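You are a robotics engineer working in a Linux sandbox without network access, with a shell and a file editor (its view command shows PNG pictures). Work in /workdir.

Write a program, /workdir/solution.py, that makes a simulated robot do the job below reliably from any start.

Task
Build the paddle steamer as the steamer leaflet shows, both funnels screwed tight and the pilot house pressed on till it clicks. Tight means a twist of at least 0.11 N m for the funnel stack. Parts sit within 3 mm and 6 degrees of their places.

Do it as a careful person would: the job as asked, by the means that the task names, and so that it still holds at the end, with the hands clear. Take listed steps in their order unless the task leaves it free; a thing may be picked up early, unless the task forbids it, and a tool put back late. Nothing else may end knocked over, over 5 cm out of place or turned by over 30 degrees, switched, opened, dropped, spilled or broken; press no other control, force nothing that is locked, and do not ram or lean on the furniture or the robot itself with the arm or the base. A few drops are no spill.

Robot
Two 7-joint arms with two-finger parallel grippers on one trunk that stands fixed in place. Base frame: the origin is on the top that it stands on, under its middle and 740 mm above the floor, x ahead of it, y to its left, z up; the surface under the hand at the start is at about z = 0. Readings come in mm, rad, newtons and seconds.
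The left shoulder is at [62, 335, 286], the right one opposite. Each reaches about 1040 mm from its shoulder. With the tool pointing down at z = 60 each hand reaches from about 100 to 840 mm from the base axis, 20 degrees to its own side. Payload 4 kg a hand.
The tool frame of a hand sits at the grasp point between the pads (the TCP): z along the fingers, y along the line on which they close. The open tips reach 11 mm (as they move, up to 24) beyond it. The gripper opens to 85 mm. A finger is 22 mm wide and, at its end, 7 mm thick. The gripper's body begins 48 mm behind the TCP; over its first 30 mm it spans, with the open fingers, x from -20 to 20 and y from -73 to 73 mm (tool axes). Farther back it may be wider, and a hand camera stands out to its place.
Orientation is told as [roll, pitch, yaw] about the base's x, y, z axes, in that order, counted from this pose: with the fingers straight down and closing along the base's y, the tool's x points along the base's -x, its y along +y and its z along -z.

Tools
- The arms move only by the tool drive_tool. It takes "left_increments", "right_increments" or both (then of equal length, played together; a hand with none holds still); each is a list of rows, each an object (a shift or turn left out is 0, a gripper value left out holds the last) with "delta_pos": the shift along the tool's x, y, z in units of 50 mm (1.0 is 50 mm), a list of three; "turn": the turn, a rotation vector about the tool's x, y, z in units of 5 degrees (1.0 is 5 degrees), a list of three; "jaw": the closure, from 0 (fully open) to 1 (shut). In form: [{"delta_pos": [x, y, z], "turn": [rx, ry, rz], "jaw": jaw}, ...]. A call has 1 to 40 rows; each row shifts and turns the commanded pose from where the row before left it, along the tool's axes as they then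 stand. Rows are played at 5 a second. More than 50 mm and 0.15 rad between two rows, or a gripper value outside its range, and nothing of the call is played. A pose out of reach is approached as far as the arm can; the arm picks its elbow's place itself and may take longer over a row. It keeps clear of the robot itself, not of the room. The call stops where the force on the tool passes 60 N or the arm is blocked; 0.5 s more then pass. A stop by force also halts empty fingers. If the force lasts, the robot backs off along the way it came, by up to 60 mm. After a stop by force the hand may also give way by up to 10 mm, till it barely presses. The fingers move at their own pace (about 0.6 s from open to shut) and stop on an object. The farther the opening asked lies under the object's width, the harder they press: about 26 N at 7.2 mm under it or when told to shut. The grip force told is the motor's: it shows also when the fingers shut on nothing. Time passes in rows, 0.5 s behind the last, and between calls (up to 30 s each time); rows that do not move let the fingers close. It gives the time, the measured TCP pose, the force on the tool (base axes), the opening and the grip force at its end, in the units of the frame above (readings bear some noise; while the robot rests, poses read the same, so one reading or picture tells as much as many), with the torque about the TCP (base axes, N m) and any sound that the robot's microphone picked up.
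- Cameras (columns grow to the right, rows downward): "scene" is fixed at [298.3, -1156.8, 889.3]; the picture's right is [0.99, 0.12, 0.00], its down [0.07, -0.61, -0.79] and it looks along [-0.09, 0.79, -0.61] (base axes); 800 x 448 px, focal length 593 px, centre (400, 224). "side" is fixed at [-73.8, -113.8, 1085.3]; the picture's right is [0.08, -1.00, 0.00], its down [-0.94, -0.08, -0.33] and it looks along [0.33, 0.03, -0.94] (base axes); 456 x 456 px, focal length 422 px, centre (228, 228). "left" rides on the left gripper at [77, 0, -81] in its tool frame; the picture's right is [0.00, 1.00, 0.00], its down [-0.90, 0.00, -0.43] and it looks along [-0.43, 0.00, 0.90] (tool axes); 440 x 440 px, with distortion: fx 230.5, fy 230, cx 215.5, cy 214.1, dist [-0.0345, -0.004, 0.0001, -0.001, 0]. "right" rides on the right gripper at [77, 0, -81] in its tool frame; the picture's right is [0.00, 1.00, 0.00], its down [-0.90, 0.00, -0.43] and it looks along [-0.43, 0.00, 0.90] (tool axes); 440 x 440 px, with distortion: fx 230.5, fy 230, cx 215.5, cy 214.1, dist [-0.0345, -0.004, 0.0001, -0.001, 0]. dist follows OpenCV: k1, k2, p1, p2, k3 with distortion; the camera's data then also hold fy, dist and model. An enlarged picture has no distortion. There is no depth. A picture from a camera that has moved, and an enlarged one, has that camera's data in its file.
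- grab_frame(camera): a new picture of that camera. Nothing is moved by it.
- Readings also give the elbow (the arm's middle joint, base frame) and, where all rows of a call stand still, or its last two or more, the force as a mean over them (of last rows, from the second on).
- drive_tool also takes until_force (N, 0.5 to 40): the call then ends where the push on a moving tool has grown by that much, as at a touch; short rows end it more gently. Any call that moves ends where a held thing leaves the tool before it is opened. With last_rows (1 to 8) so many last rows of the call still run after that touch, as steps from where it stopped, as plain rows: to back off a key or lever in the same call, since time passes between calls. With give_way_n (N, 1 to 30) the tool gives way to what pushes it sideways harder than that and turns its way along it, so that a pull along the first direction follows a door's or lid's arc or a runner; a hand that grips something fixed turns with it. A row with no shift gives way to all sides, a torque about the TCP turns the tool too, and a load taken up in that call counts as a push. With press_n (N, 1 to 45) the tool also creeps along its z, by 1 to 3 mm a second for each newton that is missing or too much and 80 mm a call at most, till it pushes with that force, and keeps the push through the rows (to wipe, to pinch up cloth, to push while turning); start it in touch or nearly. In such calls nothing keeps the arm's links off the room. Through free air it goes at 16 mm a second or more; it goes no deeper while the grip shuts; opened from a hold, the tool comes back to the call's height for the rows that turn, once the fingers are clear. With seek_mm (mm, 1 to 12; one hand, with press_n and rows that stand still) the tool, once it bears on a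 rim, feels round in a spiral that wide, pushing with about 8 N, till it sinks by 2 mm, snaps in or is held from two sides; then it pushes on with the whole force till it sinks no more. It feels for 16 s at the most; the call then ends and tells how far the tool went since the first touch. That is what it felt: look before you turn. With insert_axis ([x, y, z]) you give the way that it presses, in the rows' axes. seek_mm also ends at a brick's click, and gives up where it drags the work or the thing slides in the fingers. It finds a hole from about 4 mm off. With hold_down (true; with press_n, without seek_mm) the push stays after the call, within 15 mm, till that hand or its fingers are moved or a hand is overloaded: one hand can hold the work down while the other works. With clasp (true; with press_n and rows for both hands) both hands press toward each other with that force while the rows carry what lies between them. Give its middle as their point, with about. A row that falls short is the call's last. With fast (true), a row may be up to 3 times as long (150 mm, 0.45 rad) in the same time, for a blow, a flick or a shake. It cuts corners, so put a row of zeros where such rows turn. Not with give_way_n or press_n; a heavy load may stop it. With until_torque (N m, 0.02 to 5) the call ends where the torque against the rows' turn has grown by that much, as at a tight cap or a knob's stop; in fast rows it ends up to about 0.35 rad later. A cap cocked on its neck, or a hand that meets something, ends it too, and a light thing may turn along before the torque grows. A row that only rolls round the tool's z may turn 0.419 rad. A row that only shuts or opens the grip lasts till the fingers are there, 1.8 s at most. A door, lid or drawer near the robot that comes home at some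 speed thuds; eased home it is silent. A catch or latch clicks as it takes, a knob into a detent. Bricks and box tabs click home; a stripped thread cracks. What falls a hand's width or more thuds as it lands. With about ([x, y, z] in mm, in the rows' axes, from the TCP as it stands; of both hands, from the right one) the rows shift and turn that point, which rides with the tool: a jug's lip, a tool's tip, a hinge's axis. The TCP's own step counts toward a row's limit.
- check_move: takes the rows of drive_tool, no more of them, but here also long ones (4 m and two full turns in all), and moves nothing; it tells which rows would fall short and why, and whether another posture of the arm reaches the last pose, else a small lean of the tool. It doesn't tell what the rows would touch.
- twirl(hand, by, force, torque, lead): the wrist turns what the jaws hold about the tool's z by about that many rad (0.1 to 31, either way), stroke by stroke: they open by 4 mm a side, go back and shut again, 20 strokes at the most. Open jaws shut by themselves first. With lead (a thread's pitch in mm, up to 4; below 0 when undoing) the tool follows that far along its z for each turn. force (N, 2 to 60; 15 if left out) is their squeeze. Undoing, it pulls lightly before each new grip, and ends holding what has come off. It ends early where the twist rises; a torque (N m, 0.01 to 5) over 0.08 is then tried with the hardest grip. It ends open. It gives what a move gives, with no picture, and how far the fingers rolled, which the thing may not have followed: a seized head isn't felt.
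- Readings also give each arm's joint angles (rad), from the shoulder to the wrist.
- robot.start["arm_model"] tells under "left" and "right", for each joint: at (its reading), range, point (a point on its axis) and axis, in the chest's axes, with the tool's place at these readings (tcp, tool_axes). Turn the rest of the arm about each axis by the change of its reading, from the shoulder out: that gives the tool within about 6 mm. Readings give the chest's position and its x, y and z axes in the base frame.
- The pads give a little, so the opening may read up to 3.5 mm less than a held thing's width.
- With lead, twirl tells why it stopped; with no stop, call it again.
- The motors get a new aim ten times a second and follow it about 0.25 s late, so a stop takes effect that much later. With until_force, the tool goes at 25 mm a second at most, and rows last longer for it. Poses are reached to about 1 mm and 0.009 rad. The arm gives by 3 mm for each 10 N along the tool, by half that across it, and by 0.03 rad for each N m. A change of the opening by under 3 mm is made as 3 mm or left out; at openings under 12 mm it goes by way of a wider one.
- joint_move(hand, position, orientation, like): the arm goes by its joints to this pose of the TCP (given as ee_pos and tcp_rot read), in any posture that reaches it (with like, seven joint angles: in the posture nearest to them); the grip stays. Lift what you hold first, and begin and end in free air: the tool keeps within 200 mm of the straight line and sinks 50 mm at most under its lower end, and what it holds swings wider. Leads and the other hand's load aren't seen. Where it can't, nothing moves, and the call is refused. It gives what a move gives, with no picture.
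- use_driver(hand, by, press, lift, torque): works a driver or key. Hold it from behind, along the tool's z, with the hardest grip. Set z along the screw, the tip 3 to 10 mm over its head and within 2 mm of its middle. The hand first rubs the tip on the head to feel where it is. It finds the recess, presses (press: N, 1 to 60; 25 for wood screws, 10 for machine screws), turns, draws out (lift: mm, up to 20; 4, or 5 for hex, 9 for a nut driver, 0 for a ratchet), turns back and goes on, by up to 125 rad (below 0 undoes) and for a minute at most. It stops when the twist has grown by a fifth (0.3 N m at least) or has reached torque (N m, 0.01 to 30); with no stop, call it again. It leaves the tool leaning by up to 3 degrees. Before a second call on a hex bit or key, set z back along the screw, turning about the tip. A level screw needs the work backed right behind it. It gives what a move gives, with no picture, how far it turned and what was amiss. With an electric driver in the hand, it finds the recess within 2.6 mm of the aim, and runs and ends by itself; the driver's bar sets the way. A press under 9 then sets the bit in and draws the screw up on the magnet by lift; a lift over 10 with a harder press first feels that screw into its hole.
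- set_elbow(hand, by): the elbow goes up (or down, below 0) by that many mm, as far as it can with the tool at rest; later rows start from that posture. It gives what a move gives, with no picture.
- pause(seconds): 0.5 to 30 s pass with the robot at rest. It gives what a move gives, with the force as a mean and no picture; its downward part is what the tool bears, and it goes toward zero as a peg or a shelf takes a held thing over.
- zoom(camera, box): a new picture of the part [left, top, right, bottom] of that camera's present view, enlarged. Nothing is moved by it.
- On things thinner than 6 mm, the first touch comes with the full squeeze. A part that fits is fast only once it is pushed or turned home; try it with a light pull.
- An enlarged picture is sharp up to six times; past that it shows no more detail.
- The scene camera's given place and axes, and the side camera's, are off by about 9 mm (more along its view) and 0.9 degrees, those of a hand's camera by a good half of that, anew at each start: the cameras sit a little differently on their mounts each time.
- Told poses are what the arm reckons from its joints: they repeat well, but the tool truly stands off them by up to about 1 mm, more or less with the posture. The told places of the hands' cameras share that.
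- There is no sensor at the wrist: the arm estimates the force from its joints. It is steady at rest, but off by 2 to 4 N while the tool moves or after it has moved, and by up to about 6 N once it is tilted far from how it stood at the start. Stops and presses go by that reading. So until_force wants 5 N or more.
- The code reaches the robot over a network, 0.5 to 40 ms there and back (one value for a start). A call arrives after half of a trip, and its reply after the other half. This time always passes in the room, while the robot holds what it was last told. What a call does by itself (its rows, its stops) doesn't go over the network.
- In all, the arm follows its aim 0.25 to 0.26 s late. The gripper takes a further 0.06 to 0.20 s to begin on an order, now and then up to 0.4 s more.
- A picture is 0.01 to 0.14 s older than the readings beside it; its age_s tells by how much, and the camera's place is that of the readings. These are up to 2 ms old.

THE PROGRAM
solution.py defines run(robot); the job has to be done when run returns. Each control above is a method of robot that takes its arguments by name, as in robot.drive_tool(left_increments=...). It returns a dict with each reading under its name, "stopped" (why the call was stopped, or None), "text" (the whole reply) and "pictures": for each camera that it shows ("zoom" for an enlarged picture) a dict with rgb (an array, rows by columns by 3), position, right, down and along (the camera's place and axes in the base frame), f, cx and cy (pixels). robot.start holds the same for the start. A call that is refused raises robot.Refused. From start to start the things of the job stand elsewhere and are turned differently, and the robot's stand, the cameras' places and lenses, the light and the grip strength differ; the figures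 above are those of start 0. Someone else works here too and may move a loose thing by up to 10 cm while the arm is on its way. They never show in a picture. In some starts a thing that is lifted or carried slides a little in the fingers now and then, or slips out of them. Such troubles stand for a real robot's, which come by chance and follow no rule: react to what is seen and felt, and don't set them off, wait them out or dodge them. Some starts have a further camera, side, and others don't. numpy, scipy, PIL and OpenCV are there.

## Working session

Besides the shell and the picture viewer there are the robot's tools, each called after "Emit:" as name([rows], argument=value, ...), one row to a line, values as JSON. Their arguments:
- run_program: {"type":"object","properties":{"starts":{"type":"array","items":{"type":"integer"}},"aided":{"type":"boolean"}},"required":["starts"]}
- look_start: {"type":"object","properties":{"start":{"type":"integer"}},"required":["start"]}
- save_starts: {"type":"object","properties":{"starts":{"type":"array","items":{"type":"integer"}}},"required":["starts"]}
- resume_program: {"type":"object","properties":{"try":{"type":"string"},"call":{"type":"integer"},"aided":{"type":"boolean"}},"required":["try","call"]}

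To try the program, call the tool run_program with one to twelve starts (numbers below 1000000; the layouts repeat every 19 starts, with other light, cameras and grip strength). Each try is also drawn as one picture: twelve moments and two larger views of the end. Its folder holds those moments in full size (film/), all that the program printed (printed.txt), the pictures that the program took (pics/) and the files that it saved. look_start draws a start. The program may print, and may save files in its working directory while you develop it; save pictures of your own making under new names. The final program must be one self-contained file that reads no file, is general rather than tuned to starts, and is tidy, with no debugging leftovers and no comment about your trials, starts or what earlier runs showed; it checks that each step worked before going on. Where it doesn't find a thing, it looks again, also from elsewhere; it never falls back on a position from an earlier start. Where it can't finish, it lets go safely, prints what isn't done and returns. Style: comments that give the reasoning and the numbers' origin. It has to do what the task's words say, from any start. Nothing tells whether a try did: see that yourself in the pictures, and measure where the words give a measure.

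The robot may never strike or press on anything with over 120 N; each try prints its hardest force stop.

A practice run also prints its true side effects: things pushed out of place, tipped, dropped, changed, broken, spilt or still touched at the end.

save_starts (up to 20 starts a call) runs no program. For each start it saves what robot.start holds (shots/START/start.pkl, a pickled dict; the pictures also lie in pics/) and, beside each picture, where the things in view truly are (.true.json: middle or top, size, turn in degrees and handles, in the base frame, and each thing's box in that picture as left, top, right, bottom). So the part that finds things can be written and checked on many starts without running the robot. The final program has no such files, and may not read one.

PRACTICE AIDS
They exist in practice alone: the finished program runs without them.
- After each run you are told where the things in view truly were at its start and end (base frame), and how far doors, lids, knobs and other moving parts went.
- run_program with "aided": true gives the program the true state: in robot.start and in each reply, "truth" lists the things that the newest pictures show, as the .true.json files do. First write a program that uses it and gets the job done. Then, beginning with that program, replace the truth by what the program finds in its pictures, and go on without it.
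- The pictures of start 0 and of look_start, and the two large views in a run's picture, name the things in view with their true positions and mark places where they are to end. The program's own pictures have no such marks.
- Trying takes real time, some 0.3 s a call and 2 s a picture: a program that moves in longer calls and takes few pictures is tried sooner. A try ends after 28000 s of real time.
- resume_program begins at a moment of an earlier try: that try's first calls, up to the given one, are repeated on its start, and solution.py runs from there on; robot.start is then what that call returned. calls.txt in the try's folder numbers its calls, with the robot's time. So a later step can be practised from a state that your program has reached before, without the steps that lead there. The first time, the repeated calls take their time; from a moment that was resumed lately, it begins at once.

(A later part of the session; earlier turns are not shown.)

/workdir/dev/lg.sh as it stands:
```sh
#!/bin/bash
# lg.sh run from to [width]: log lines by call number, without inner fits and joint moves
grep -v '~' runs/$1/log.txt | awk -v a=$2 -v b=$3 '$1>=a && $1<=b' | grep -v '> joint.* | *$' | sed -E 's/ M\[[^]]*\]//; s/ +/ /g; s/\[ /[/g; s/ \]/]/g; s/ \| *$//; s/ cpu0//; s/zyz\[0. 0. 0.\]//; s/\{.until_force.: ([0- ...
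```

Emit:
resume_program(try="014_start0", call=372, aided=true)

```text
start 0: the program ran to its end; ended at 649 s after 39 calls; force stops 0; side effects: none; picture: runs/016_start0/film.png
truly, at the start (base frame, mm): steamer hull middle [313.0, -46.0, 54.0], turned -171.0 degrees; saloon block middle [179.0, 346.0, 24.0], turned -79.0 degrees; promenade deck middle [300.0, 271.0, 21.0], turned -93.0 degrees; berth block middle [211.0, -451.0, 22.0], turned -110.0 degrees; steamer roof middle [313.0, -361.0, 26.0], turned -95.0 degrees; paddle wheel middle [419.0, 279.0, 33.0], turned 34.0 degrees; toy barrel middle [330.0, 400.0, 24.0], turned -171.0 degrees; toy barrel middle [201.0, 228.0, 24.0], turned -26.0 degrees; toy flagstaff middle [328.0, -252.0, 44.0], turned -172.0 degrees; funnel stack middle [274.0, -229.0, 20.0], turned 165.0 degrees; funnel stack middle [436.0, -267.0, 21.0], turned 160.0 degrees; pilot house middle [346.0, -515.0, 14.0], turned -161.0 degrees; tower leaflet middle [604.0, -275.0, 133.0], turned -90.0 degrees; steamer leaflet middle [604.0, 185.0, 133.0], turned -90.0 degrees; fittings board middle [319.0, -357.0, 9.0], turned -95.0 degrees; long notched log middle [477.0, -751.0, 145.0], turned -90.0 degrees
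truly, at the end (base frame, mm): steamer hull middle [314.0, -40.0, 54.0], turned -177.0 degrees; saloon block middle [321.0, -40.0, 39.0], turned -177.0 degrees; promenade deck middle [318.0, -40.0, 58.0], turned -177.0 degrees; berth block middle [322.0, -39.0, 75.0], turned -177.0 degrees; steamer roof middle [317.0, -39.0, 96.0], turned -177.0 degrees; paddle wheel middle [449.0, -33.0, 30.0], turned -177.0 degrees; toy barrel middle [208.0, -29.0, 33.0], turned 98.0 degrees; toy barrel middle [209.0, -61.0, 33.0], turned -4.0 degrees; toy flagstaff middle [328.0, -252.0, 44.0], turned -172.0 degrees; funnel stack middle [274.0, -229.0, 20.0], turned 165.0 degrees; funnel stack middle [368.0, -37.0, 122.0], turned -111.0 degrees; pilot house middle [346.0, -515.0, 14.0], turned -161.0 degrees; steamer leaflet middle [604.0, 185.0, 133.0], turned -90.0 degrees; tower leaflet middle [604.0, -275.0, 133.0], turned -90.0 degrees; deck board middle [305.0, 274.0, 9.0], turned -93.0 degrees; fittings board middle [319.0, -357.0, 9.0], turned -95.0 degrees
twirl 557.5 z 157.9 yaw 0.754 gap 38.4 0.1 F [-0.6, -1.1, -0.8] Mz -0.08 fingers rolled: 14.835 / strokes: 5
    [([313.0, -48.0, 54.0], -172.0), ([367.0, -40.0, 124.0], 132.0)]
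twirl 595.2 z 155.8 yaw 3.089 gap 38.4 0.1 F [-0.1, -1.7, -1.4] Mz 0.03 fingers rolled: 3.857 / strokes: 4 / stopped: the twist at the wrist rose to the torque asked for
    [([314.0, -47.0, 54.0], -172.0), ([367.0, -39.0, 122.0], -95.0)]
press 597.7 z 155.8 yaw 3.091 gap 25.5 25.3 F [-2.0, -3.5, 7.1] Mz 0.05 
turn 599.6 z 155.7 yaw 3.025 gap 25.5 25.4 F [-2.8, -2.9, 7.3] Mz 0.11 
open 602.1 z 155.7 yaw 3.025 gap 38.4 0.2 F [-1.0, -1.0, -1.6] Mz 0.02 
    [([314.0, -47.0, 54.0], -172.0), ([367.0, -39.0, 122.0], -99.0)]
press 604.6 z 155.8 yaw 3.025 gap 25.5 25.8 F [-2.9, -3.0, 7.0] Mz 0.03 
turn 606.5 z 155.5 yaw 2.958 gap 25.5 25.6 F [-2.2, -3.0, 7.6] Mz 0.15 
open 608.9 z 155.5 yaw 2.958 gap 38.4 0.0 F [-0.6, -1.2, -0.4] Mz 0.03 
    [([314.0, -47.0, 54.0], -172.0), ([367.0, -39.0, 122.0], -101.0)]
press 611.5 z 155.6 yaw 2.958 gap 25.5 26.0 F [-2.6, -3.0, 8.1] Mz 0.03 
turn 613.8 z 154.8 yaw 2.821 gap 25.5 25.9 F [0.1, -1.9, 6.5] Mz 0.15 
open 616.2 z 154.8 yaw 2.821 gap 38.0 0.1 F [0.2, -1.0, -1.5] Mz 0.08 
    [([314.0, -47.0, 54.0], -172.0), ([367.0, -39.0, 122.0], -101.0)]
press 618.6 z 154.8 yaw 2.814 gap 25.5 25.8 F [-1.8, -2.8, 6.9] Mz 0.13 
turn 621.8 z 153.8 yaw 2.536 gap 25.5 25.7 F [-0.4, -3.0, 7.8] Mz 0.29 
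open 624.3 z 153.8 yaw 2.536 gap 38.0 0.1 F [-0.6, -1.4, -0.5] Mz 0.13 
    [([314.0, -46.0, 54.0], -172.0), ([367.0, -39.0, 122.0], -105.0)]
press 626.8 z 153.8 yaw 2.536 gap 25.5 25.8 F [-2.2, -2.9, 8.2] Mz 0.15 
turn 629.9 z 152.6 yaw 2.264 gap 25.3 25.6 F [-1.8, -2.2, 9.6] Mz 0.36 
open 632.4 z 152.6 yaw 2.264 gap 38.0 0.2 F [-0.4, -1.2, -2.1] Mz 0.23 
    [([314.0, -43.0, 54.0], -174.0), ([368.0, -37.0, 122.0], -107.0)]
press 634.9 z 152.6 yaw 2.26 gap 25.3 25.5 F [-1.3, -2.3, 4.7] Mz 0.33 
turn 638.0 z 151.3 yaw 1.981 gap 25.5 26.0 F [-1.2, -2.0, 4.1] Mz 0.28 
open 640.6 z 151.3 yaw 1.981 gap 38.0 0.1 F [-0.2, -1.2, -1.4] Mz 0.15 
    [([314.0, -43.0, 54.0], -174.0), ([368.0, -37.0, 122.0], -107.0)]
press 643.2 z 151.3 yaw 1.978 gap 25.5 26.0 F [-0.3, -1.8, 1.5] Mz 0.25 
turn 646.3 z 151.1 yaw 1.702 gap 25.5 25.6 F [-2.6, 0.4, 5.3] Mz 0.37 
open 648.7 z 151.1 yaw 1.702 gap 38.0 0.1 F [-1.0, -0.5, -0.5] Mz 0.15 
    [([314.0, -40.0, 54.0], -177.0), ([368.0, -37.0, 122.0], -111.0)]
```

```bash
cd /workdir; cat runs/016_start0/printed.txt | cut -c1-300 | head -16
```

```text
twirl 557.5 z 157.9 yaw 0.754 gap 38.4 0.1 F [-0.6, -1.1, -0.8] Mz -0.08 fingers rolled: 14.835 / strokes: 5
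    [([313.0, -48.0, 54.0], -172.0), ([367.0, -40.0, 124.0], 132.0)]
twirl 595.2 z 155.8 yaw 3.089 gap 38.4 0.1 F [-0.1, -1.7, -1.4] Mz 0.03 fingers rolled: 3.857 / strokes: 4 / stopped: the twist at the wrist rose to the torque asked for
    [([314.0, -47.0, 54.0], -172.0), ([367.0, -39.0, 122.0], -95.0)]
press 597.7 z 155.8 yaw 3.091 gap 25.5 25.3 F [-2.0, -3.5, 7.1] Mz 0.05 
turn 599.6 z 155.7 yaw 3.025 gap 25.5 25.4 F [-2.8, -2.9, 7.3] Mz 0.11 
open 602.1 z 155.7 yaw 3.025 gap 38.4 0.2 F [-1.0, -1.0, -1.6] Mz 0.02 
    [([314.0, -47.0, 54.0], -172.0), ([367.0, -39.0, 122.0], -99.0)]
press 604.6 z 155.8 yaw 3.025 gap 25.5 25.8 F [-2.9, -3.0, 7.0] Mz 0.03 
turn 606.5 z 155.5 yaw 2.958 gap 25.5 25.6 F [-2.2, -3.0, 7.6] Mz 0.15 
open 608.9 z 155.5 yaw 2.958 gap 38.4 0.0 F [-0.6, -1.2, -0.4] Mz 0.03 
    [([314.0, -47.0, 54.0], -172.0), ([367.0, -39.0, 122.0], -101.0)]
press 611.5 z 155.6 yaw 2.958 gap 25.5 26.0 F [-2.6, -3.0, 8.1] Mz 0.03 
turn 613.8 z 154.8 yaw 2.821 gap 25.5 25.9 F [0.1, -1.9, 6.5] Mz 0.15 
open 616.2 z 154.8 yaw 2.821 gap 38.0 0.1 F [0.2, -1.0, -1.5] Mz 0.08 
    [([314.0, -47.0, 54.0], -172.0), ([367.0, -39.0, 122.0], -101.0)]
```

```bash
cd /workdir; bash dev/lg.sh 014_start0 478 646 170 | grep -E '# (plan|build)|= plan|!!|STOP|TOUCH|feel_down |grip|> drive r 1 ' | grep -v '# feel' | cut -c1-170 | head -70
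```

```text
 483 839.3 > drive r 1 [348.4 -525.9 27.8] tilt4 gap29.9 F[-0.6 -0.9 -0.5] err[-0.77 -0.21 -0.93]
 484 839.3 e749+2 grip HOUSE change [-0.57 0.74 -1.02 -0.38 -1.95 0.17] share 0.96 best 0.96
 488 846.7 e752+9 grip HOUSE change [-0.01 -0.11 0.51 0.05 1.52 0.25] share 0.76 best 0.81
 490 854.0 e762+9 grip HOUSE change [-0.16 0.07 0.17 0.79 0.43 -0.44] share 0.79 best 0.82
 492 857.9 > drive r 10 u8 [351.7 -545. 28.] tilt4 gap29.9 F[0.6 -1.3 0.] err[0.56 1.37 5.17] STOP stopped in row 9 (right hand): the force on the tool changed by as much
 492 857.9 = feel_down 3.17
 493 859.0 > drive r 1 [351.7 -545. 28.] tilt4 gap46.0 F[0.8 -1.1 -0.1] err[0. 0. 0.]
 493 859.0 # plan HOUSE@[341. -539. 14.] [44. 0. 96.] 
 493 859.0 = plan plan right cost 5.0 w30 tip[-6.5 0. 28.] tilt90 [327.1 -532.5 13.] zyz[-30. 86. 180.] cpu1
 501 872.7 > drive r 1 [351.4 -544.6 32.6] tilt4 gap29.9 F[0. -1.4 0.8] err[0.87 0.27 1.32]
 502 872.7 e780+9 grip HOUSE change [-0.2 0.04 0.34 0.17 0.49 -0.56] share 0.80 best 0.81
 506 878.0 e790+9 grip HOUSE change [-0.33 -0.64 0.69 -0.21 0.13 -0.02] share 0.83 best 0.83
 508 885.1 e800+9 grip HOUSE change [-0.16 0.47 0.16 -0.06 0.06 -0.05] share 0.83 best 0.83
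 510 889.0 > drive r 10 u8 [351.4 -545.9 32.6] tilt3 gap29.9 F[-0.4 -0.9 0.2] err[-0.3 0.59 3.81] STOP stopped in row 9 (right hand): the force on the tool changed by as 
 510 889.0 = feel_down 1.81
 511 890.4 > drive r 1 [351.4 -545.9 32.6] tilt3 gap46.0 F[-0.3 -1.2 -0.5] err[0. 0. 0.]
 511 890.4 # plan HOUSE@[340. -539. 13.] [44. 0. 96.] 
 511 890.4 = plan plan right cost 5.0 w30 tip[-6.5 0. 28.] tilt90 [327.1 -532.5 13.] zyz[-30. 86. 180.] cpu1
 516 900.6 !! reach Trouble the pilot house is not where it was s2
 521 908.4 # plan HOUSE@[429. -527. 14.] [44. 0. 96.] 
 521 908.4 = plan plan right cost 5.6 w30 tip[-6.5 0. 28.] tilt90 [407.1 -532.5 13.] zyz[-30. 86. 180.] cpu1
 528 924.4 > drive r 1 [440.7 -532.8 30.9] tilt4 gap29.9 F[-0.8 -1.2 0.4] err[1.22 -0.4 -0.28]
 529 924.4 e831+9 grip HOUSE change [-0.22 0.34 -0.51 0.1 -0.73 -0.18] share 0.90 best 0.90
 533 929.7 e841+9 grip HOUSE change [-0.03 -0.42 0.48 0. 0.97 0.38] share 0.79 best 0.80
 535 937.0 e851+9 grip HOUSE change [-0.18 0.08 -0.17 -0.08 -0.23 0.06] share 0.77 best 0.79
 537 941.3 > drive r 10 u8 [432. -546.9 30.7] tilt4 gap29.9 F[-0.7 -1.6 0.4] err[0.03 -0.36 4.44] STOP stopped in row 10 (right hand): the force on the tool changed by as
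 537 941.3 = feel_down 2.44
 538 942.4 > drive r 1 [432. -546.9 30.6] tilt4 gap46.0 F[-0.3 -1.7 0.1] err[0. 0. -0.1]
 538 942.4 # plan HOUSE@[420. -540. 13.] [44. 0. 96.] 
 538 942.4 = plan plan right cost 5.2 w30 tip[-6.5 0. 28.] tilt90 [407.1 -532.5 13.] zyz[-30. 86. 180.] cpu1
 546 956.5 > drive r 1 [431.4 -546.4 31.] tilt4 gap29.9 F[-1. -1.4 1.2] err[0.65 0.3 0.06]
 547 956.5 e869+9 grip HOUSE change [-0.02 0.22 -0.82 -0.15 -1.1 -0.76] share 0.84 best 0.89
 551 961.8 e879+9 grip HOUSE change [0.06 0.11 0.28 0.1 0.4 0.07] share 0.80 best 0.81
 553 969.0 e889+9 grip HOUSE change [0.02 -0.32 -0.23 0.09 -0.1 -0.02] share 0.76 best 0.85
 555 973.1 > drive r 10 u8 [431.7 -546. 31.] tilt5 gap29.9 F[-0.8 -1.6 0.4] err[0.96 -0.13 4.93] STOP stopped in row 10 (right hand): the force on the tool changed by as 
 555 973.1 = feel_down 2.93
 556 974.2 > drive r 1 [431.7 -546.1 30.9] tilt5 gap46.0 F[-0.5 -1.5 0.4] err[0. -0.1 -0.1]
 556 974.2 # plan HOUSE@[421. -540. 14.] [44. 0. 96.] 
 556 974.2 = plan plan right cost 5.2 w30 tip[-6.5 0. 28.] tilt90 [407.1 -532.5 13.] zyz[-30. 86. 180.] cpu1
 564 988.5 > drive r 1 [432.5 -546.2 31.9] tilt4 gap29.9 F[-0.5 -1.7 0.6] err[1.18 0.11 0.72]
 565 988.5 e907+9 grip HOUSE change [-0.08 -0.01 0.37 -0.05 1.1 -0.55] share 0.78 best 0.80
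 569 993.7 e917+9 grip HOUSE change [-0.53 -0.03 0.44 0.16 -0.15 0.21] share 0.81 best 0.82
 571 1000.9 e927+9 grip HOUSE change [-0.11 -0.1 -0.49 0.22 -0.38 -0.01] share 0.79 best 0.84
 573 1005.3 > drive r 10 u8 [432. -546.6 31.8] tilt4 gap29.9 F[0.9 -1.5 0.] err[-0.05 -0.14 4.35] STOP stopped in row 10 (right hand): the force on the tool changed by as
 573 1005.3 = feel_down 2.35
 574 1006.2 > drive r 1 [432. -546.6 31.7] tilt4 gap46.0 F[0.9 -1.5 -0.5] err[0. 0. -0.1]
 574 1006.2 # plan HOUSE@[420. -540. 13.] [44. 0. 96.] 
 574 1006.2 = plan plan right cost 5.2 w30 tip[-6.5 0. 28.] tilt90 [407.1 -532.5 13.] zyz[-30. 86. 180.] cpu1
 582 1020.4 > drive r 1 [431.2 -546.6 32.1] tilt4 gap29.9 F[-0.1 -1.1 -0.2] err[0.26 -0.21 1.06]
 583 1020.4 e945+9 grip HOUSE change [-0.47 0.01 0.4 0.1 0.7 0.11] share 0.78 best 0.81
 587 1025.6 e955+9 grip HOUSE change [-0.75 0.09 0.26 -0.25 -0.29 0.04] share 0.81 best 0.83
 589 1032.7 e965+9 grip HOUSE change [0.1 0.22 0.2 0.16 0.27 0.05] share 0.86 best 0.86
 591 1037.1 > drive r 10 u8 [431.9 -545.8 31.8] tilt3 gap29.9 F[0.4 -0.6 0.3] err[-0. 0.67 3.64] STOP stopped in row 10 (right hand): the force on the tool changed by as 
 591 1037.1 = feel_down 1.64
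 592 1038.2 > drive r 1 [431.9 -545.8 31.7] tilt3 gap46.0 F[0.5 -1. 0.] err[0. 0. -0.1]
 592 1038.2 # plan HOUSE@[420. -539. 13.] [44. 0. 96.] 
 592 1038.2 = plan plan right cost 5.2 w30 tip[-6.5 0. 28.] tilt90 [407.1 -532.5 13.] zyz[-30. 86. 180.] cpu1
 600 1052.3 > drive r 1 [431.3 -545.7 32.] tilt4 gap29.9 F[0.1 -1.2 0.5] err[0.41 0.06 0.96]
 601 1052.3 e983+9 grip HOUSE change [-0.36 0.1 0.29 0. 0.22 0.15] share 0.86 best 0.87
 605 1057.4 e993+9 grip HOUSE change [-0.6 0. 0.35 -0.04 0.54 0.1] share 0.80 best 0.82
 607 1064.5 e1003+9 grip HOUSE change [-0.06 -0.13 0.19 0.08 0.44 0.02] share 0.84 best 0.86
 609 1068.7 > drive r 10 u8 [431.2 -547.1 31.7] tilt3 gap29.9 F[-1.6 -0.7 0.5] err[-0.71 -0.51 3.85] STOP stopped in row 10 (right hand): the force on the tool changed by
 609 1068.7 = feel_down 1.85
 610 1069.8 > drive r 1 [431.1 -547.1 31.6] tilt3 gap46.0 F[-1.2 -0.8 0.] err[-0.1 0. -0.1]
 610 1069.8 # plan HOUSE@[419. -541. 13.] [44. 0. 96.] 
 610 1069.8 = plan plan right cost 5.1 w30 tip[-6.5 0. 28.] tilt90 [407.1 -532.5 13.] zyz[-30. 86. 180.] cpu1
 618 1083.5 > drive r 1 [431. -546.8 32.] tilt4 gap29.9 F[0.2 -1.5 -0.3] err[0.68 -0.04 0.96]
 619 1083.5 e1021+9 grip HOUSE change [-0.12 0.16 0.39 -0.2 1.17 -0.14] share 0.79 best 0.81
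 623 1088.8 e1031+9 grip HOUSE change [-0.71 -0.13 0.4 0.24 -0.42 0.47] share 0.82 best 0.82
 625 1096.0 e1041+9 grip HOUSE change [0.1 -0.53 0.38 0.01 0.14 -0.03] share 0.85 best 0.85
```

```bash
cd /workdir; bash dev/lg.sh 014_start5 556 676 200 | grep -vE ' fit (HOUSE|HULL).*merit 0.00|# (reach|pick_up|feel_down|let_go)' | cut -c1-175 | head -90
```

```text
 556 913.7 > drive l 4 [329.5 -83.9 44.7] tilt4 gap30.0 F[0. 0.7 -2.8] err[0.19 -0.17 -0.67]
 557 916.1 > drive l 9 [329.3 -84.1 208.] tilt4 gap30.0 F[-1.4 0.7 -2.8] err[-0.01 -0.37 -0.48]
 557 916.1 # set_down left
 559 918.0 e857+9 grip HOUSE change [-0.4 -0.09 -0.17 0.33 -0.57 0.19] share 0.89 best 0.90
 560 924.9 > drive l 30 u12 [339.6 -149.7 60.4] tilt3 gap30.0 F[0.2 -0.2 -0.6] err[-0.36 -0.43 0.57]
 561 924.9 e867+9 grip HOUSE change [0.01 -0.1 0.26 -0.6 0.17 -0.49] share 0.91 best 0.91
 562 926.5 > drive l 4 u12 [339.8 -149.2 44.9] tilt3 gap30.0 F[0.5 0.1 -0.8] err[-0.12 0.12 0.74]
 563 929.0 > drive l 10 u8 [340. -149.8 39.4] tilt3 gap30.0 F[1.2 0.1 3.2] err[0.08 -0.48 4.24]
 563 929.0 = feel_down 2.24
 564 930.4 > drive l 1 [339.8 -149.6 39.2] tilt3 gap46.0 F[0.7 -0.3 -1.9] err[-0.2 0.2 -0.2]
 564 930.4 # plan HOUSE@[340. -161. 22.] [44. 0. 96.] 
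 564 930.4 = plan plan right cost 10.2 w30 tip[-0.9 0. 17.5] tilt60 [340. -160. 9.] zyz[-60. 0. 0.] cpu1
 565 933.1 > drive l 8 [340. -149.9 195.8] tilt3 gap46.0 F[-1.5 1.5 -1.1] err[0. -0.1 -2.76]
 570 941.7 e877 fit HOUSE v289-289 span6 moved[-0.64 0.11 -0.01 0. -0.01 -0.11] share 0.95 merit 1.43 3:1.00 7:0.93 10:1.00
 570 941.7 e878 fit HOUSE v289-289 span6 moved[-0.61 0.41 1.3 0.13 -0.05 -0.08] share 0.94 merit 1.42 3:1.00 7:0.93 10:1.00
 571 947.6 > drive r 26 u12 [340. -149.1 74.7] tilt26 gap46.5 F[0.8 1.6 -0.3] err[0.49 -1.43 -0.18]
 572 947.6 e879 fit HOUSE v289-290 span4 moved[-0.35 -0.18 0.33 0.13 0. 0.04] share 0.95 merit 1.41 3:1.00 7:0.85 10:0.99
 572 947.6 e880 fit HOUSE v289-290 span4 moved[-0.36 0. 0.4 0.34 0.01 0.03] share 0.93 merit 1.39 3:1.00 7:0.85 10:0.99
 573 949.8 > drive r 8 u12 [339.7 -149.5 43.5] tilt26 gap46.5 F[0.3 0.8 -0.7] err[0.56 -1.61 -0.13]
 574 949.8 e882 fit HOUSE v289-291 span4 moved[0.38 -0.32 -0.19 0.08 0.04 -0.01] share 0.96 merit 1.42 3:1.00 7:0.88 10:0.99
 574 949.8 e883 fit HOUSE v289-291 span4 moved[0.37 -0.27 -0.52 0. 0.08 -0.03] share 0.96 merit 1.42 3:1.00 7:0.88 10:0.99
 575 951.1 > drive r 1 [339.8 -149.5 43.8] tilt26 gap30.0 F[0.4 0.7 -0.5] err[0.66 -1.61 0.17]
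 576 951.1 e885+2 grip HOUSE change [-0.49 0.25 0.43 -0.16 -0.04 0.03] share 0.95 best 0.95
 577 952.5 > drive r 4 [340.2 -149. 58.6] tilt26 gap30.0 F[1.1 0.8 -1.2] err[1.06 -1.11 -0.03]
 578 954.7 > drive r 8 [339.8 -149.2 213.3] tilt26 gap30.0 F[1.4 1.4 -1.5] err[0.66 -1.31 1.29]
 578 954.7 # set_down right
 579 958.7 > joint r 0 [270.6 -192.3 252.9] tilt8 gap0.0 F[1.3 1.2 0.2] STOP stopped (right hand): the held thing left the tool; the commanded pose is now the measured one | h
 579 958.7 !! set_down Trouble the pilot house slipped out of the fingers s2
 579 958.7 # regain HOUSE@[270. -190. 229.]
 579 958.7 # search HOUSE [270.15 -190.44 228.73] ..
 583 963.1 e893 find HOUSE [314.6 -230.5 28.7] [316.1 -244.6 23.9] zyz[96.2 71.3 178.9]
 583 963.1 = search [316.1 -244.6 23.9] zyz[96.2 71.3 178.9] cpu1
 583 963.1 # plan HOUSE@[315. -231. 29.] [44. 0. 96.] 
 583 963.1 = plan plan right cost 7.7 w30 tip[-0.7 0. 17.3] tilt45 [320. -160. 9.] zyz[-60. 0. 0.] cpu1
 585 967.4 e894 fit HOUSE v295-295 span6 moved[-0.46 -1.02 0.13 0.01 -0.03 -0.26] share 0.44 merit 0.80 3:0.61 7:1.00 10:0.33
 585 967.4 e895 fit HOUSE v295-295 span6 moved[-0.34 0.55 -0.31 0.74 0.1 0.19] share 0.84 merit 1.32 3:0.80 7:1.00 10:1.00
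 586 972.8 > drive r 24 u12 [312.3 -217.6 84.1] tilt26 gap46.0 F[1.1 1.5 0.5] err[-0.21 0.13 -0.12]
 587 972.8 e896 fit HOUSE v295-296 span4 moved[-0.02 -1.24 -0.17 0.09 -0.08 -0.44] share 0.40 merit 0.80 3:0.55 7:1.00 10:0.50
 587 972.8 e897 fit HOUSE v295-296 span4 moved[0.09 -0.2 -1.63 2.13 0.14 -0.1] share 0.84 merit 1.32 3:0.82 7:0.99 10:0.98
 588 975.3 > drive r 9 u12 [312.8 -218.5 47.6] tilt24 gap46.0 F[1.4 1.4 1.2] err[0.09 0.41 -1.29]
 589 975.3 e899 fit HOUSE v295-297 span4 moved[-0.21 -0.46 1.22 0.11 -0.12 -0.41] share 0.39 merit 0.78 3:0.40 7:1.00 10:0.45
 589 975.3 e900 fit HOUSE v295-297 span4 moved[-0.03 -0.05 0.32 -0.08 -0.05 -0.04] share 0.85 merit 1.33 3:0.75 7:0.99 10:0.91
 590 976.6 > drive r 1 [312.9 -218.5 47.7] tilt24 gap30.0 F[1.6 1.5 1.3] err[0.19 0.41 -1.19]
 591 976.6 e902+2 grip HOUSE change [-0.05 0.37 0.26 -1.87 0.25 0.13] share 0.92 best 0.92
 592 978.0 > drive r 4 [312.5 -219. 63.] tilt24 gap30.0 F[0.5 1.6 -0.8] err[-0.21 -0.09 -0.89]
 593 980.1 > drive r 8 [312.3 -218.6 215.3] tilt24 gap30.0 F[-0.2 1.9 -0.9] err[-0.41 0.31 0.07]
 593 980.1 # set_down right
 596 988.0 e905+9 grip HOUSE change [0.03 0.43 0.02 1.49 -0.06 -0.66] share 0.84 best 0.84
 597 995.2 > drive r 30 u12 [327.3 -173. 62.2] tilt45 gap30.0 F[0.4 1.2 0.5] err[0.37 -0.59 -0.63]
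 598 995.2 e915+9 grip HOUSE change [-0.55 -0.34 0.18 0.42 -0.24 0.17] share 0.85 best 0.85
 599 996.9 > drive r 4 u12 [327.3 -172.6 46.1] tilt45 gap30.0 F[0.1 0.9 0.2] err[0.38 -0.33 -1.19]
 600 999.0 > drive r 10 u8 [326.8 -172.2 44.1] tilt45 gap30.0 F[1.1 2.1 -0.1] err[-0.12 0.07 5.81] STOP stopped in row 8 (right hand): the force on the tool changed by as much
 600 999.0 = feel_down 3.81
 601 1000.0 > drive r 1 [326.8 -172.3 44.1] tilt45 gap46.0 F[1.1 2.1 0.] err[0. -0.1 0.]
 601 1000.0 # plan HOUSE@[320. -160. 25.] [44. 0. 96.] 
 601 1000.0 = plan plan right cost 4.9 w30 tip[0. 0. 22.] tilt0 direct cpu1
 602 1002.8 > drive r 8 [327.1 -172.4 200.9] tilt45 gap46.0 F[0.2 1.7 -0.8] err[0.3 -0.2 1.12]
 605 1008.4 e925 fit HOUSE v301-301 span6 moved[-0.51 -0.67 -0.45 0.21 0.11 -0.25] share 0.81 merit 1.30 3:0.83 7:0.99
 605 1008.4 e926 fit HOUSE v301-301 span6 moved[-1.2 0.08 -0.65 1.82 1.55 -0.14] share 0.93 merit 1.40 3:0.64 7:1.00 10:0.72
 606 1014.0 > drive r 25 u12 [319.8 -161.1 72.4] tilt2 gap46.0 F[1.1 1. 0.3] err[-0.07 0.21 -1.36]
 607 1014.0 e927 fit HOUSE v301-302 span4 moved[0.41 0.22 -0.56 0.3 0.23 0.15] share 0.86 merit 1.34 3:0.79 7:0.98 10:0.86
 607 1014.0 e928 fit HOUSE v301-302 span4 moved[0.38 0.41 -0.42 -0.12 -0.38 0.14] share 0.96 merit 1.43 3:0.74 7:0.98 10:0.87
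 608 1015.7 > drive r 5 u12 [320.5 -161.2 52.6] tilt2 gap46.0 F[0.5 1.7 0.] err[0.54 -0.4 -1.34]
 609 1015.7 e930 fit HOUSE v301-303 span4 moved[0.12 -0.43 -0.81 0.74 0.5 0.03] share 0.96 merit 1.46 3:0.98 7:1.00 10:0.99
 609 1015.7 e931 fit HOUSE v301-303 span4 moved[-0.06 -0.1 0.04 -0.11 -0.07 0.02] share 0.96 merit 1.44 3:0.77 7:0.99 10:0.92
 610 1017.5 > drive r 1 [320.6 -161.1 52.8] tilt2 gap30.0 F[0.6 1.9 0.] err[0.64 -0.3 -1.14]
 611 1017.5 e933+9 grip HOUSE change [0.29 0.61 -0.05 -0.11 0.55 -0.25] share 0.87 best 0.87
 612 1019.2 > drive r 4 [320.1 -161.1 67.5] tilt2 gap30.0 F[0.2 1.6 0.3] err[0.14 -0.3 -1.44]
 613 1021.4 > drive r 8 [319.5 -160.9 220.9] tilt2 gap30.0 F[-0.5 1.1 -1.4] err[-0.46 -0.1 -0.74]
 613 1021.4 # fit_on right [44. 0. 96.] 
 614 1023.7 # side_look right HULL@[272. 38. 54.]
 617 1025.3 e943 fit HULL v305-306 span6 moved[-0.5 -0.07 -0.16 -0.06 0.02 -0.06] share 0.94 merit 1.38 2:0.87 4:0.69
 617 1025.3 e944 fit HULL v305-306 span6 moved[2.56 -0.12 0.01 -0.03 -0.02 -0.08] share 0.51 merit 0.90 2:0.84 4:0.01
 618 1027.3 = side_look ..
 619 1027.3 e945+9 grip HOUSE change [-0.89 -0. 0. -0.09 -0.36 0.27] share 0.91 best 0.94
 621 1027.3 e955 fit HULL v305-309 span4 moved[0.7 -0.29 -0.16 -0.11 0.04 -0.03] share 0.94 merit 1.41 2:0.94 4:0.84
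 622 1027.3 e957 fit ROOF v305-310 span3 moved[0.1 -0.33 1.19 0.15 -0.26 0.06] share 0.96 merit 1.45 7:0.98
 623 1031.4 > drive r 14 u12 [227.7 37.1 156.6] tilt1 gap30.0 F[1.4 0.5 -0.1] err[-0.72 -0.73 0.22]
 624 1031.4 e958+2 grip HOUSE change [-0.41 0.19 0.13 -0.08 -0.29 -0.05] share 0.93 best 0.93
 626 1031.4 e961 fit HULL v305-313 span4 moved[-0.2 -0.03 -0.04 -0.1 0.05 0.03] share 0.94 merit 1.39 2:0.91
 628 1031.4 e963 fit ROOF v305-315 span3 moved[-0. -0.35 0.43 -0. -0.01 0.1] share 0.98 merit 1.47 7:0.98
 629 1032.8 > drive r 1 u12 [228.2 37.9 153.6] tilt1 gap30.0 F[0.9 0.7 -0.8] err[-0.02 0.11 0.49]
 630 1036.3 > drive r 15 u8 [227.7 38.2 140.8] tilt1 gap30.0 F[0.2 0.8 2.2] err[-0.52 0.41 1.69]
 630 1036.3 = feel_down -0.31
 631 1036.3 e964+2 grip HOUSE change [-0.22 -0.26 0.19 0.08 -0.19 0.1] share 0.96 best 0.96
 631 1036.3 # press right
 632 1038.5 > drive r 8 {'press_n': 15, 'insert_axis': array([-0.02, 0. , 1.])} [227.7 38.3 140.4] tilt1 gap30.0 F[-0.7 -1. 14.6] err[-0.52 0.51 1.29]
 633 1040.7 > drive r 8 {'press_n': 25, 'insert_axis': array([-0.02, 0. , 1.])} [228.3 38.4 133.4] tilt1 gap29.5 F[0.7 -3. 21.8] err[0.6 0.1 -7.] | heard: snap
 634 1042.8 > drive r 8 {'press_n': 35, 'insert_axis': array([-0.02, 0. , 1.])} [228.5 38.9 118.3] tilt1 gap29.2 F[-2.8 -5.7 36.4] err[0.2 0.5 -15.1]
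 635 1044.9 > drive r 8 {'press_n': 45, 'insert_axis': array([-0.01, 0. , 1.])} [228.3 39.9 118.1] tilt1 gap29.5 F[-4. -7.4 44.3] err[-0.2 1. -0.2]
```

```bash
cd /workdir; bash dev/lg.sh 014_start5 636 676 200 | grep -vE '# (reach|pick_up|feel_down|let_go)' | cut -c1-175 | head -50; tail -1 runs/014_start5/log.txt; grep -h 'heard' runs/01[34]*/log.txt | sed -E 's/.*(heard.*)/\1/' | sort | uniq -c
```

```text
 636 1046.7 > drive r 1 [227.6 38.6 118.8] tilt1 gap34.5 F[0.2 0.9 -0.3] err[-0.7 -1.3 0.7]
 636 1046.7 # inspect right HOUSE@[229. 40. 88.]
 638 1048.3 > drive r 5 [228. 38.2 178.4] tilt1 gap34.5 F[-0.5 1.5 -0.3] err[-0.3 -1.7 -21.44]
 641 1048.3 e967 fit HOUSE v317-320 span3 moved[0.12 0.3 5.02 -1.18 -6.31 -0.22] share 0.47 merit 0.80 7:0.67
 641 1048.3 e968 fit HULL v317-320 span6 moved[-1.62 -0.86 -0.32 0.01 0.03 -0.01] share 0.86 merit 1.29 2:0.86
 641 1048.3 e969 fit HULL v317-320 span6 moved[-2.32 -1.33 -0.32 -0.07 0.03 -0.45] share 0.23 merit 0.00 2:0.69 4:0.00
 641 1048.3 # plan HOUSE@[228. 40. 93.] [44. 0. 96.] 
 641 1048.3 = plan plan right cost 5.0 w30 tip[0. 0. 24.5] tilt0 direct
 642 1050.3 > drive r 2 [228.5 38.8 199.5] tilt1 gap34.5 F[-0.2 1.7 0.1] err[0.5 0.6 -0.27]
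 644 1051.7 e970 fit HOUSE v321-321 span6 moved[-2.21 -1.63 18.78 0.65 5.91 0.33] share 0.62 merit 1.04 3:0.00 7:0.95 10:1.00
 645 1054.2 > drive r 9 u12 [226.1 38.4 160.6] tilt1 gap46.5 F[1.5 1. 0.3] err[-0.17 -0.42 -0.43]
 646 1054.2 e971 fit HOUSE v321-322 span4 moved[-0.05 -0.24 -1.68 0.08 2.6 -0.09] share 0.89 merit 1.32 3:0.03 7:1.00 10:0.98
 647 1055.9 > drive r 5 u12 [228.3 38.3 142.6] tilt2 gap46.5 F[0.7 1.6 -0.1] err[-0.09 -0.21 -0.41]
 648 1055.9 e973 fit HOUSE v321-323 span4 moved[-0.41 0.14 0.04 0.08 0.23 0.09] share 0.93 merit 1.35 3:0.04 7:1.00 10:1.00
 649 1057.1 > drive r 1 [228.4 38.4 142.8] tilt2 gap30.0 F[0.5 1.6 0.2] err[0.01 -0.11 -0.21]
 650 1057.1 e975+9 grip HOUSE change [-0.49 -0.09 0.37 -0.06 -0.5 0.39] share 0.90 best 0.95
 651 1058.8 > drive r 4 [228.2 39. 157.3] tilt1 gap30.0 F[0.8 2.5 -7.3] err[-0.19 0.49 -0.71]
 652 1060.2 > drive r 4 [227.6 38.6 225.2] tilt1 gap30.0 F[0.9 0.8 -6.6] err[-0.79 0.09 0.5]
 652 1060.2 # fit_on right [44. 0. 96.] 
 653 1061.0 # side_look right HULL@[271. 37. 54.]
 656 1062.2 e985 fit HULL v325-326 span6 moved[-6.74 -9.39 1.87 0.05 0. -6.94] share 0.12 merit 0.00 2:0.21
 656 1062.2 e986 fit HULL v325-326 span6 moved[0.68 -10.07 -0.05 -0.01 -0.01 -4.39] share 0.10 merit 0.00 2:0.16 4:0.00
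 656 1062.2 !! side_look Trouble the hull is not where it was s3
 656 1062.2 # regain HULL@[271. 37. 54.]
 656 1062.2 # search HULL [270.95 36.7 53.78] ..
 658 1070.4 > joint r 0 [302.5 -329.1 758.] tilt60 gap30.0 F[0.2 2.4 -6.6] | heard: thud, thud, thud
 663 1076.1 e987 find HULL None
 667 1080.5 e989 find HULL None
 671 1085.7 e990 find HULL None
 674 1093.8 > joint r 0 [465.6 -200.5 349.1] tilt12 gap0.0 F[0.2 2. 0.3] STOP stopped (right hand): the held thing left the tool; the commanded pose is now the measured one | 
 674 1093.8 !! search Trouble the pilot house slipped out of the fingers s4
 674 1093.8 # regain HULL@[271. 37. 54.]
 674 1093.8 # search HULL [270.95 36.7 53.78] ..
1006 2062.2 keys ['stopped in row 7 (right hand)', 't', 'pictures', 'stopped', 'stopped in row 10 (right hand)', 'fingers rolled', 'stopped (right hand)', 'chest position', 'strokes', 'stopped in row 13 (right hand)', 'stopped in row 8 (right hand)', 'stopped in row 10 (left hand)', 'text', 'stopped in row 19 (left hand)', 'heard', 'chest axes', 'stopped in row 12 (left hand)'] cpu 500.904673849
      1 heard', 'chest axes', 'stopped in row 12 (left hand)'] cpu 500.904673849
      1 heard: snap
      1 heard: thud / 
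      1 heard: thud, thud, thud
      1 heard: thud, thud, thud / 
```

```bash
cd /workdir; grep -h REFUSED runs/014_start2/log.txt | head -3 | cut -c1-420;  grep -h REFUSED runs/014_start5/log.txt | cut -c1-420 | sed -n '1p;7,9p'; bash dev/lg.sh 014_start2 205 212 170 | grep -v ' fit '; bash dev/lg.sh 014_start5 183 200 170 | grep -vE ' fit |REFUSED'
```

```text
 217  361.3   REFUSED joint_move it found no way there; nothing moved {'position': array([324.33, 509.78, 408.27]), 'orientation': array([-0.1 , -0.27,  0.95]), 'like': array([-0.6 , -0.2 ,  0.  ,  1.75,  0.  ,  1.3 ,  2.81])} [-1.    0.71 -1.46  2.3   0.7   1.46  2.81]
 218  361.3   REFUSED joint_move it found no way there; nothing moved {'position': array([217.93, 608.03, 408.27]), 'orientation': array([-0.25, -0.15,  2.11]), 'like': array([-1.06, -0.2 ,  0.  ,  1.75,  0.  ,  1.3 ,  2.1 ])} [-1.    0.71 -1.46  2.3   0.7   1.46  2.81]
 220  363.2   REFUSED joint_move it found no way there; nothing moved {'position': array([202.31, 627.37, 317.78]), 'orientation': array([ 0.  ,  0.51, -0.52]), 'like': array([-0.72,  0.14, -0.04,  1.8 ,  0.49,  1.42, -2.07])} [-0.99  0.62 -1.56  2.06  0.56  1.68  2.91]
 192  295.3   REFUSED joint_move it found no way there; nothing moved {'position': array([401.46, 425.37, 494.42]), 'orientation': array([ 0.06, -0.41, -0.35]), 'like': array([ 0.07, -0.16,  0.45,  1.47, -0.16,  1.47, -2.42])} [ 0.23  0.62  1.5   2.35 -0.54  1.39 -2.69]
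 384  482.1   REFUSED joint_move it found no way there; nothing moved {'position': array([ 236.59, -259.36,  230.84]), 'orientation': array([0.02, 1.03, 0.02]), 'like': array([-0.45,  0.88, -1.  ,  1.8 ,  0.12,  1.72,  2.41])} [0.12 0.26 0.02 2.24 0.13 1.11 0.17]
 403  510.2   REFUSED joint_move it found no way there; nothing moved {'position': array([ 288.44, -405.06,  230.11]), 'orientation': array([0.01, 1.04, 1.05]), 'like': array([ 0.81,  0.59,  0.58,  2.01,  0.41,  1.41, -2.52])} [-0.04  0.35  0.01  2.09  0.28  1.12  0.4 ]
 206 354.1 > drive l 18 u12 [200.7 426.4 69.6] tilt30 gap68.4 F[-2.1 0.8 0.6] err[-0.61 -0.16 -0.93]
 209 356.3 > drive l 8 u12 [201.3 426.8 39.3] tilt30 gap68.4 F[-3. 0.2 1.6] err[-0.18 -0.23 -0.18]
 212 358.1 > drive l 1 [201.5 426.9 39.3] tilt30 gap52.0 F[-3. 0.5 1.7] err[0.02 -0.13 -0.18]
 184 290.2 > drive l 8 u12 [201.8 380. 37.4] tilt30 gap68.5 F[-1.4 -1.3 -0.7] err[0.67 0.36 -1.05]
 187 292.1 > drive l 1 [201.9 380. 37.6] tilt30 gap52.0 F[-1.4 -1.6 -0.4] err[0.77 0.36 -0.85]
 189 292.1 e379+2 grip SALOON change [0.31 -0.53 0.26 -0.43 0.11 0.59] share 0.98 best 0.99
 190 293.6 > drive l 4 [201.7 380.2 52.6] tilt30 gap52.0 F[-1.5 -0.3 -3.5] err[0.57 0.56 -0.85]
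 191 295.3 > drive l 6 [201.4 379.9 164.9] tilt30 gap52.0 F[-0.6 -0.6 -3.9] err[0.27 0.26 -0.11]
 191 295.3 # fit_on left [-7. 0. 24.] 
 192 295.3 !! fit_on NoWay the left arm can't get there s0
 192 295.3 # set_down left
 195 299.9 e382+2 grip SALOON change [-1.23 -0.54 -0.79 0.07 0.16 -0.04] share 0.99 best 0.99
 196 305.4 > drive l 24 u12 [190.4 151.7 49.5] tilt30 gap52.0 F[-0.2 -1.1 -3.] err[-0.11 -0.28 0.59]
 198 305.4 e385+2 grip SALOON change [-0.18 0.33 -0.16 -0.23 -0.21 0.06] share 0.99 best 0.99
 199 306.9 > drive l 4 u12 [190. 151.4 33.5] tilt30 gap52.0 F[-1.2 -1. -2.3] err[-0.36 -0.58 0.85]
 199 306.9 # feel_down left [190.4 152. 25.7] zyz[150.9 150.1 -179.8] 0
 200 309.4 > drive l 11 u8 [190.1 151.3 28.4] tilt30 gap52.0 F[-1.5 -2.1 -0.2] err[-0.26 -0.68 5.75] STOP stopped in row 10 (left hand): the force on the tool changed by 
 200 309.4 = feel_down 2.75
 200 309.4 # let_go left
```

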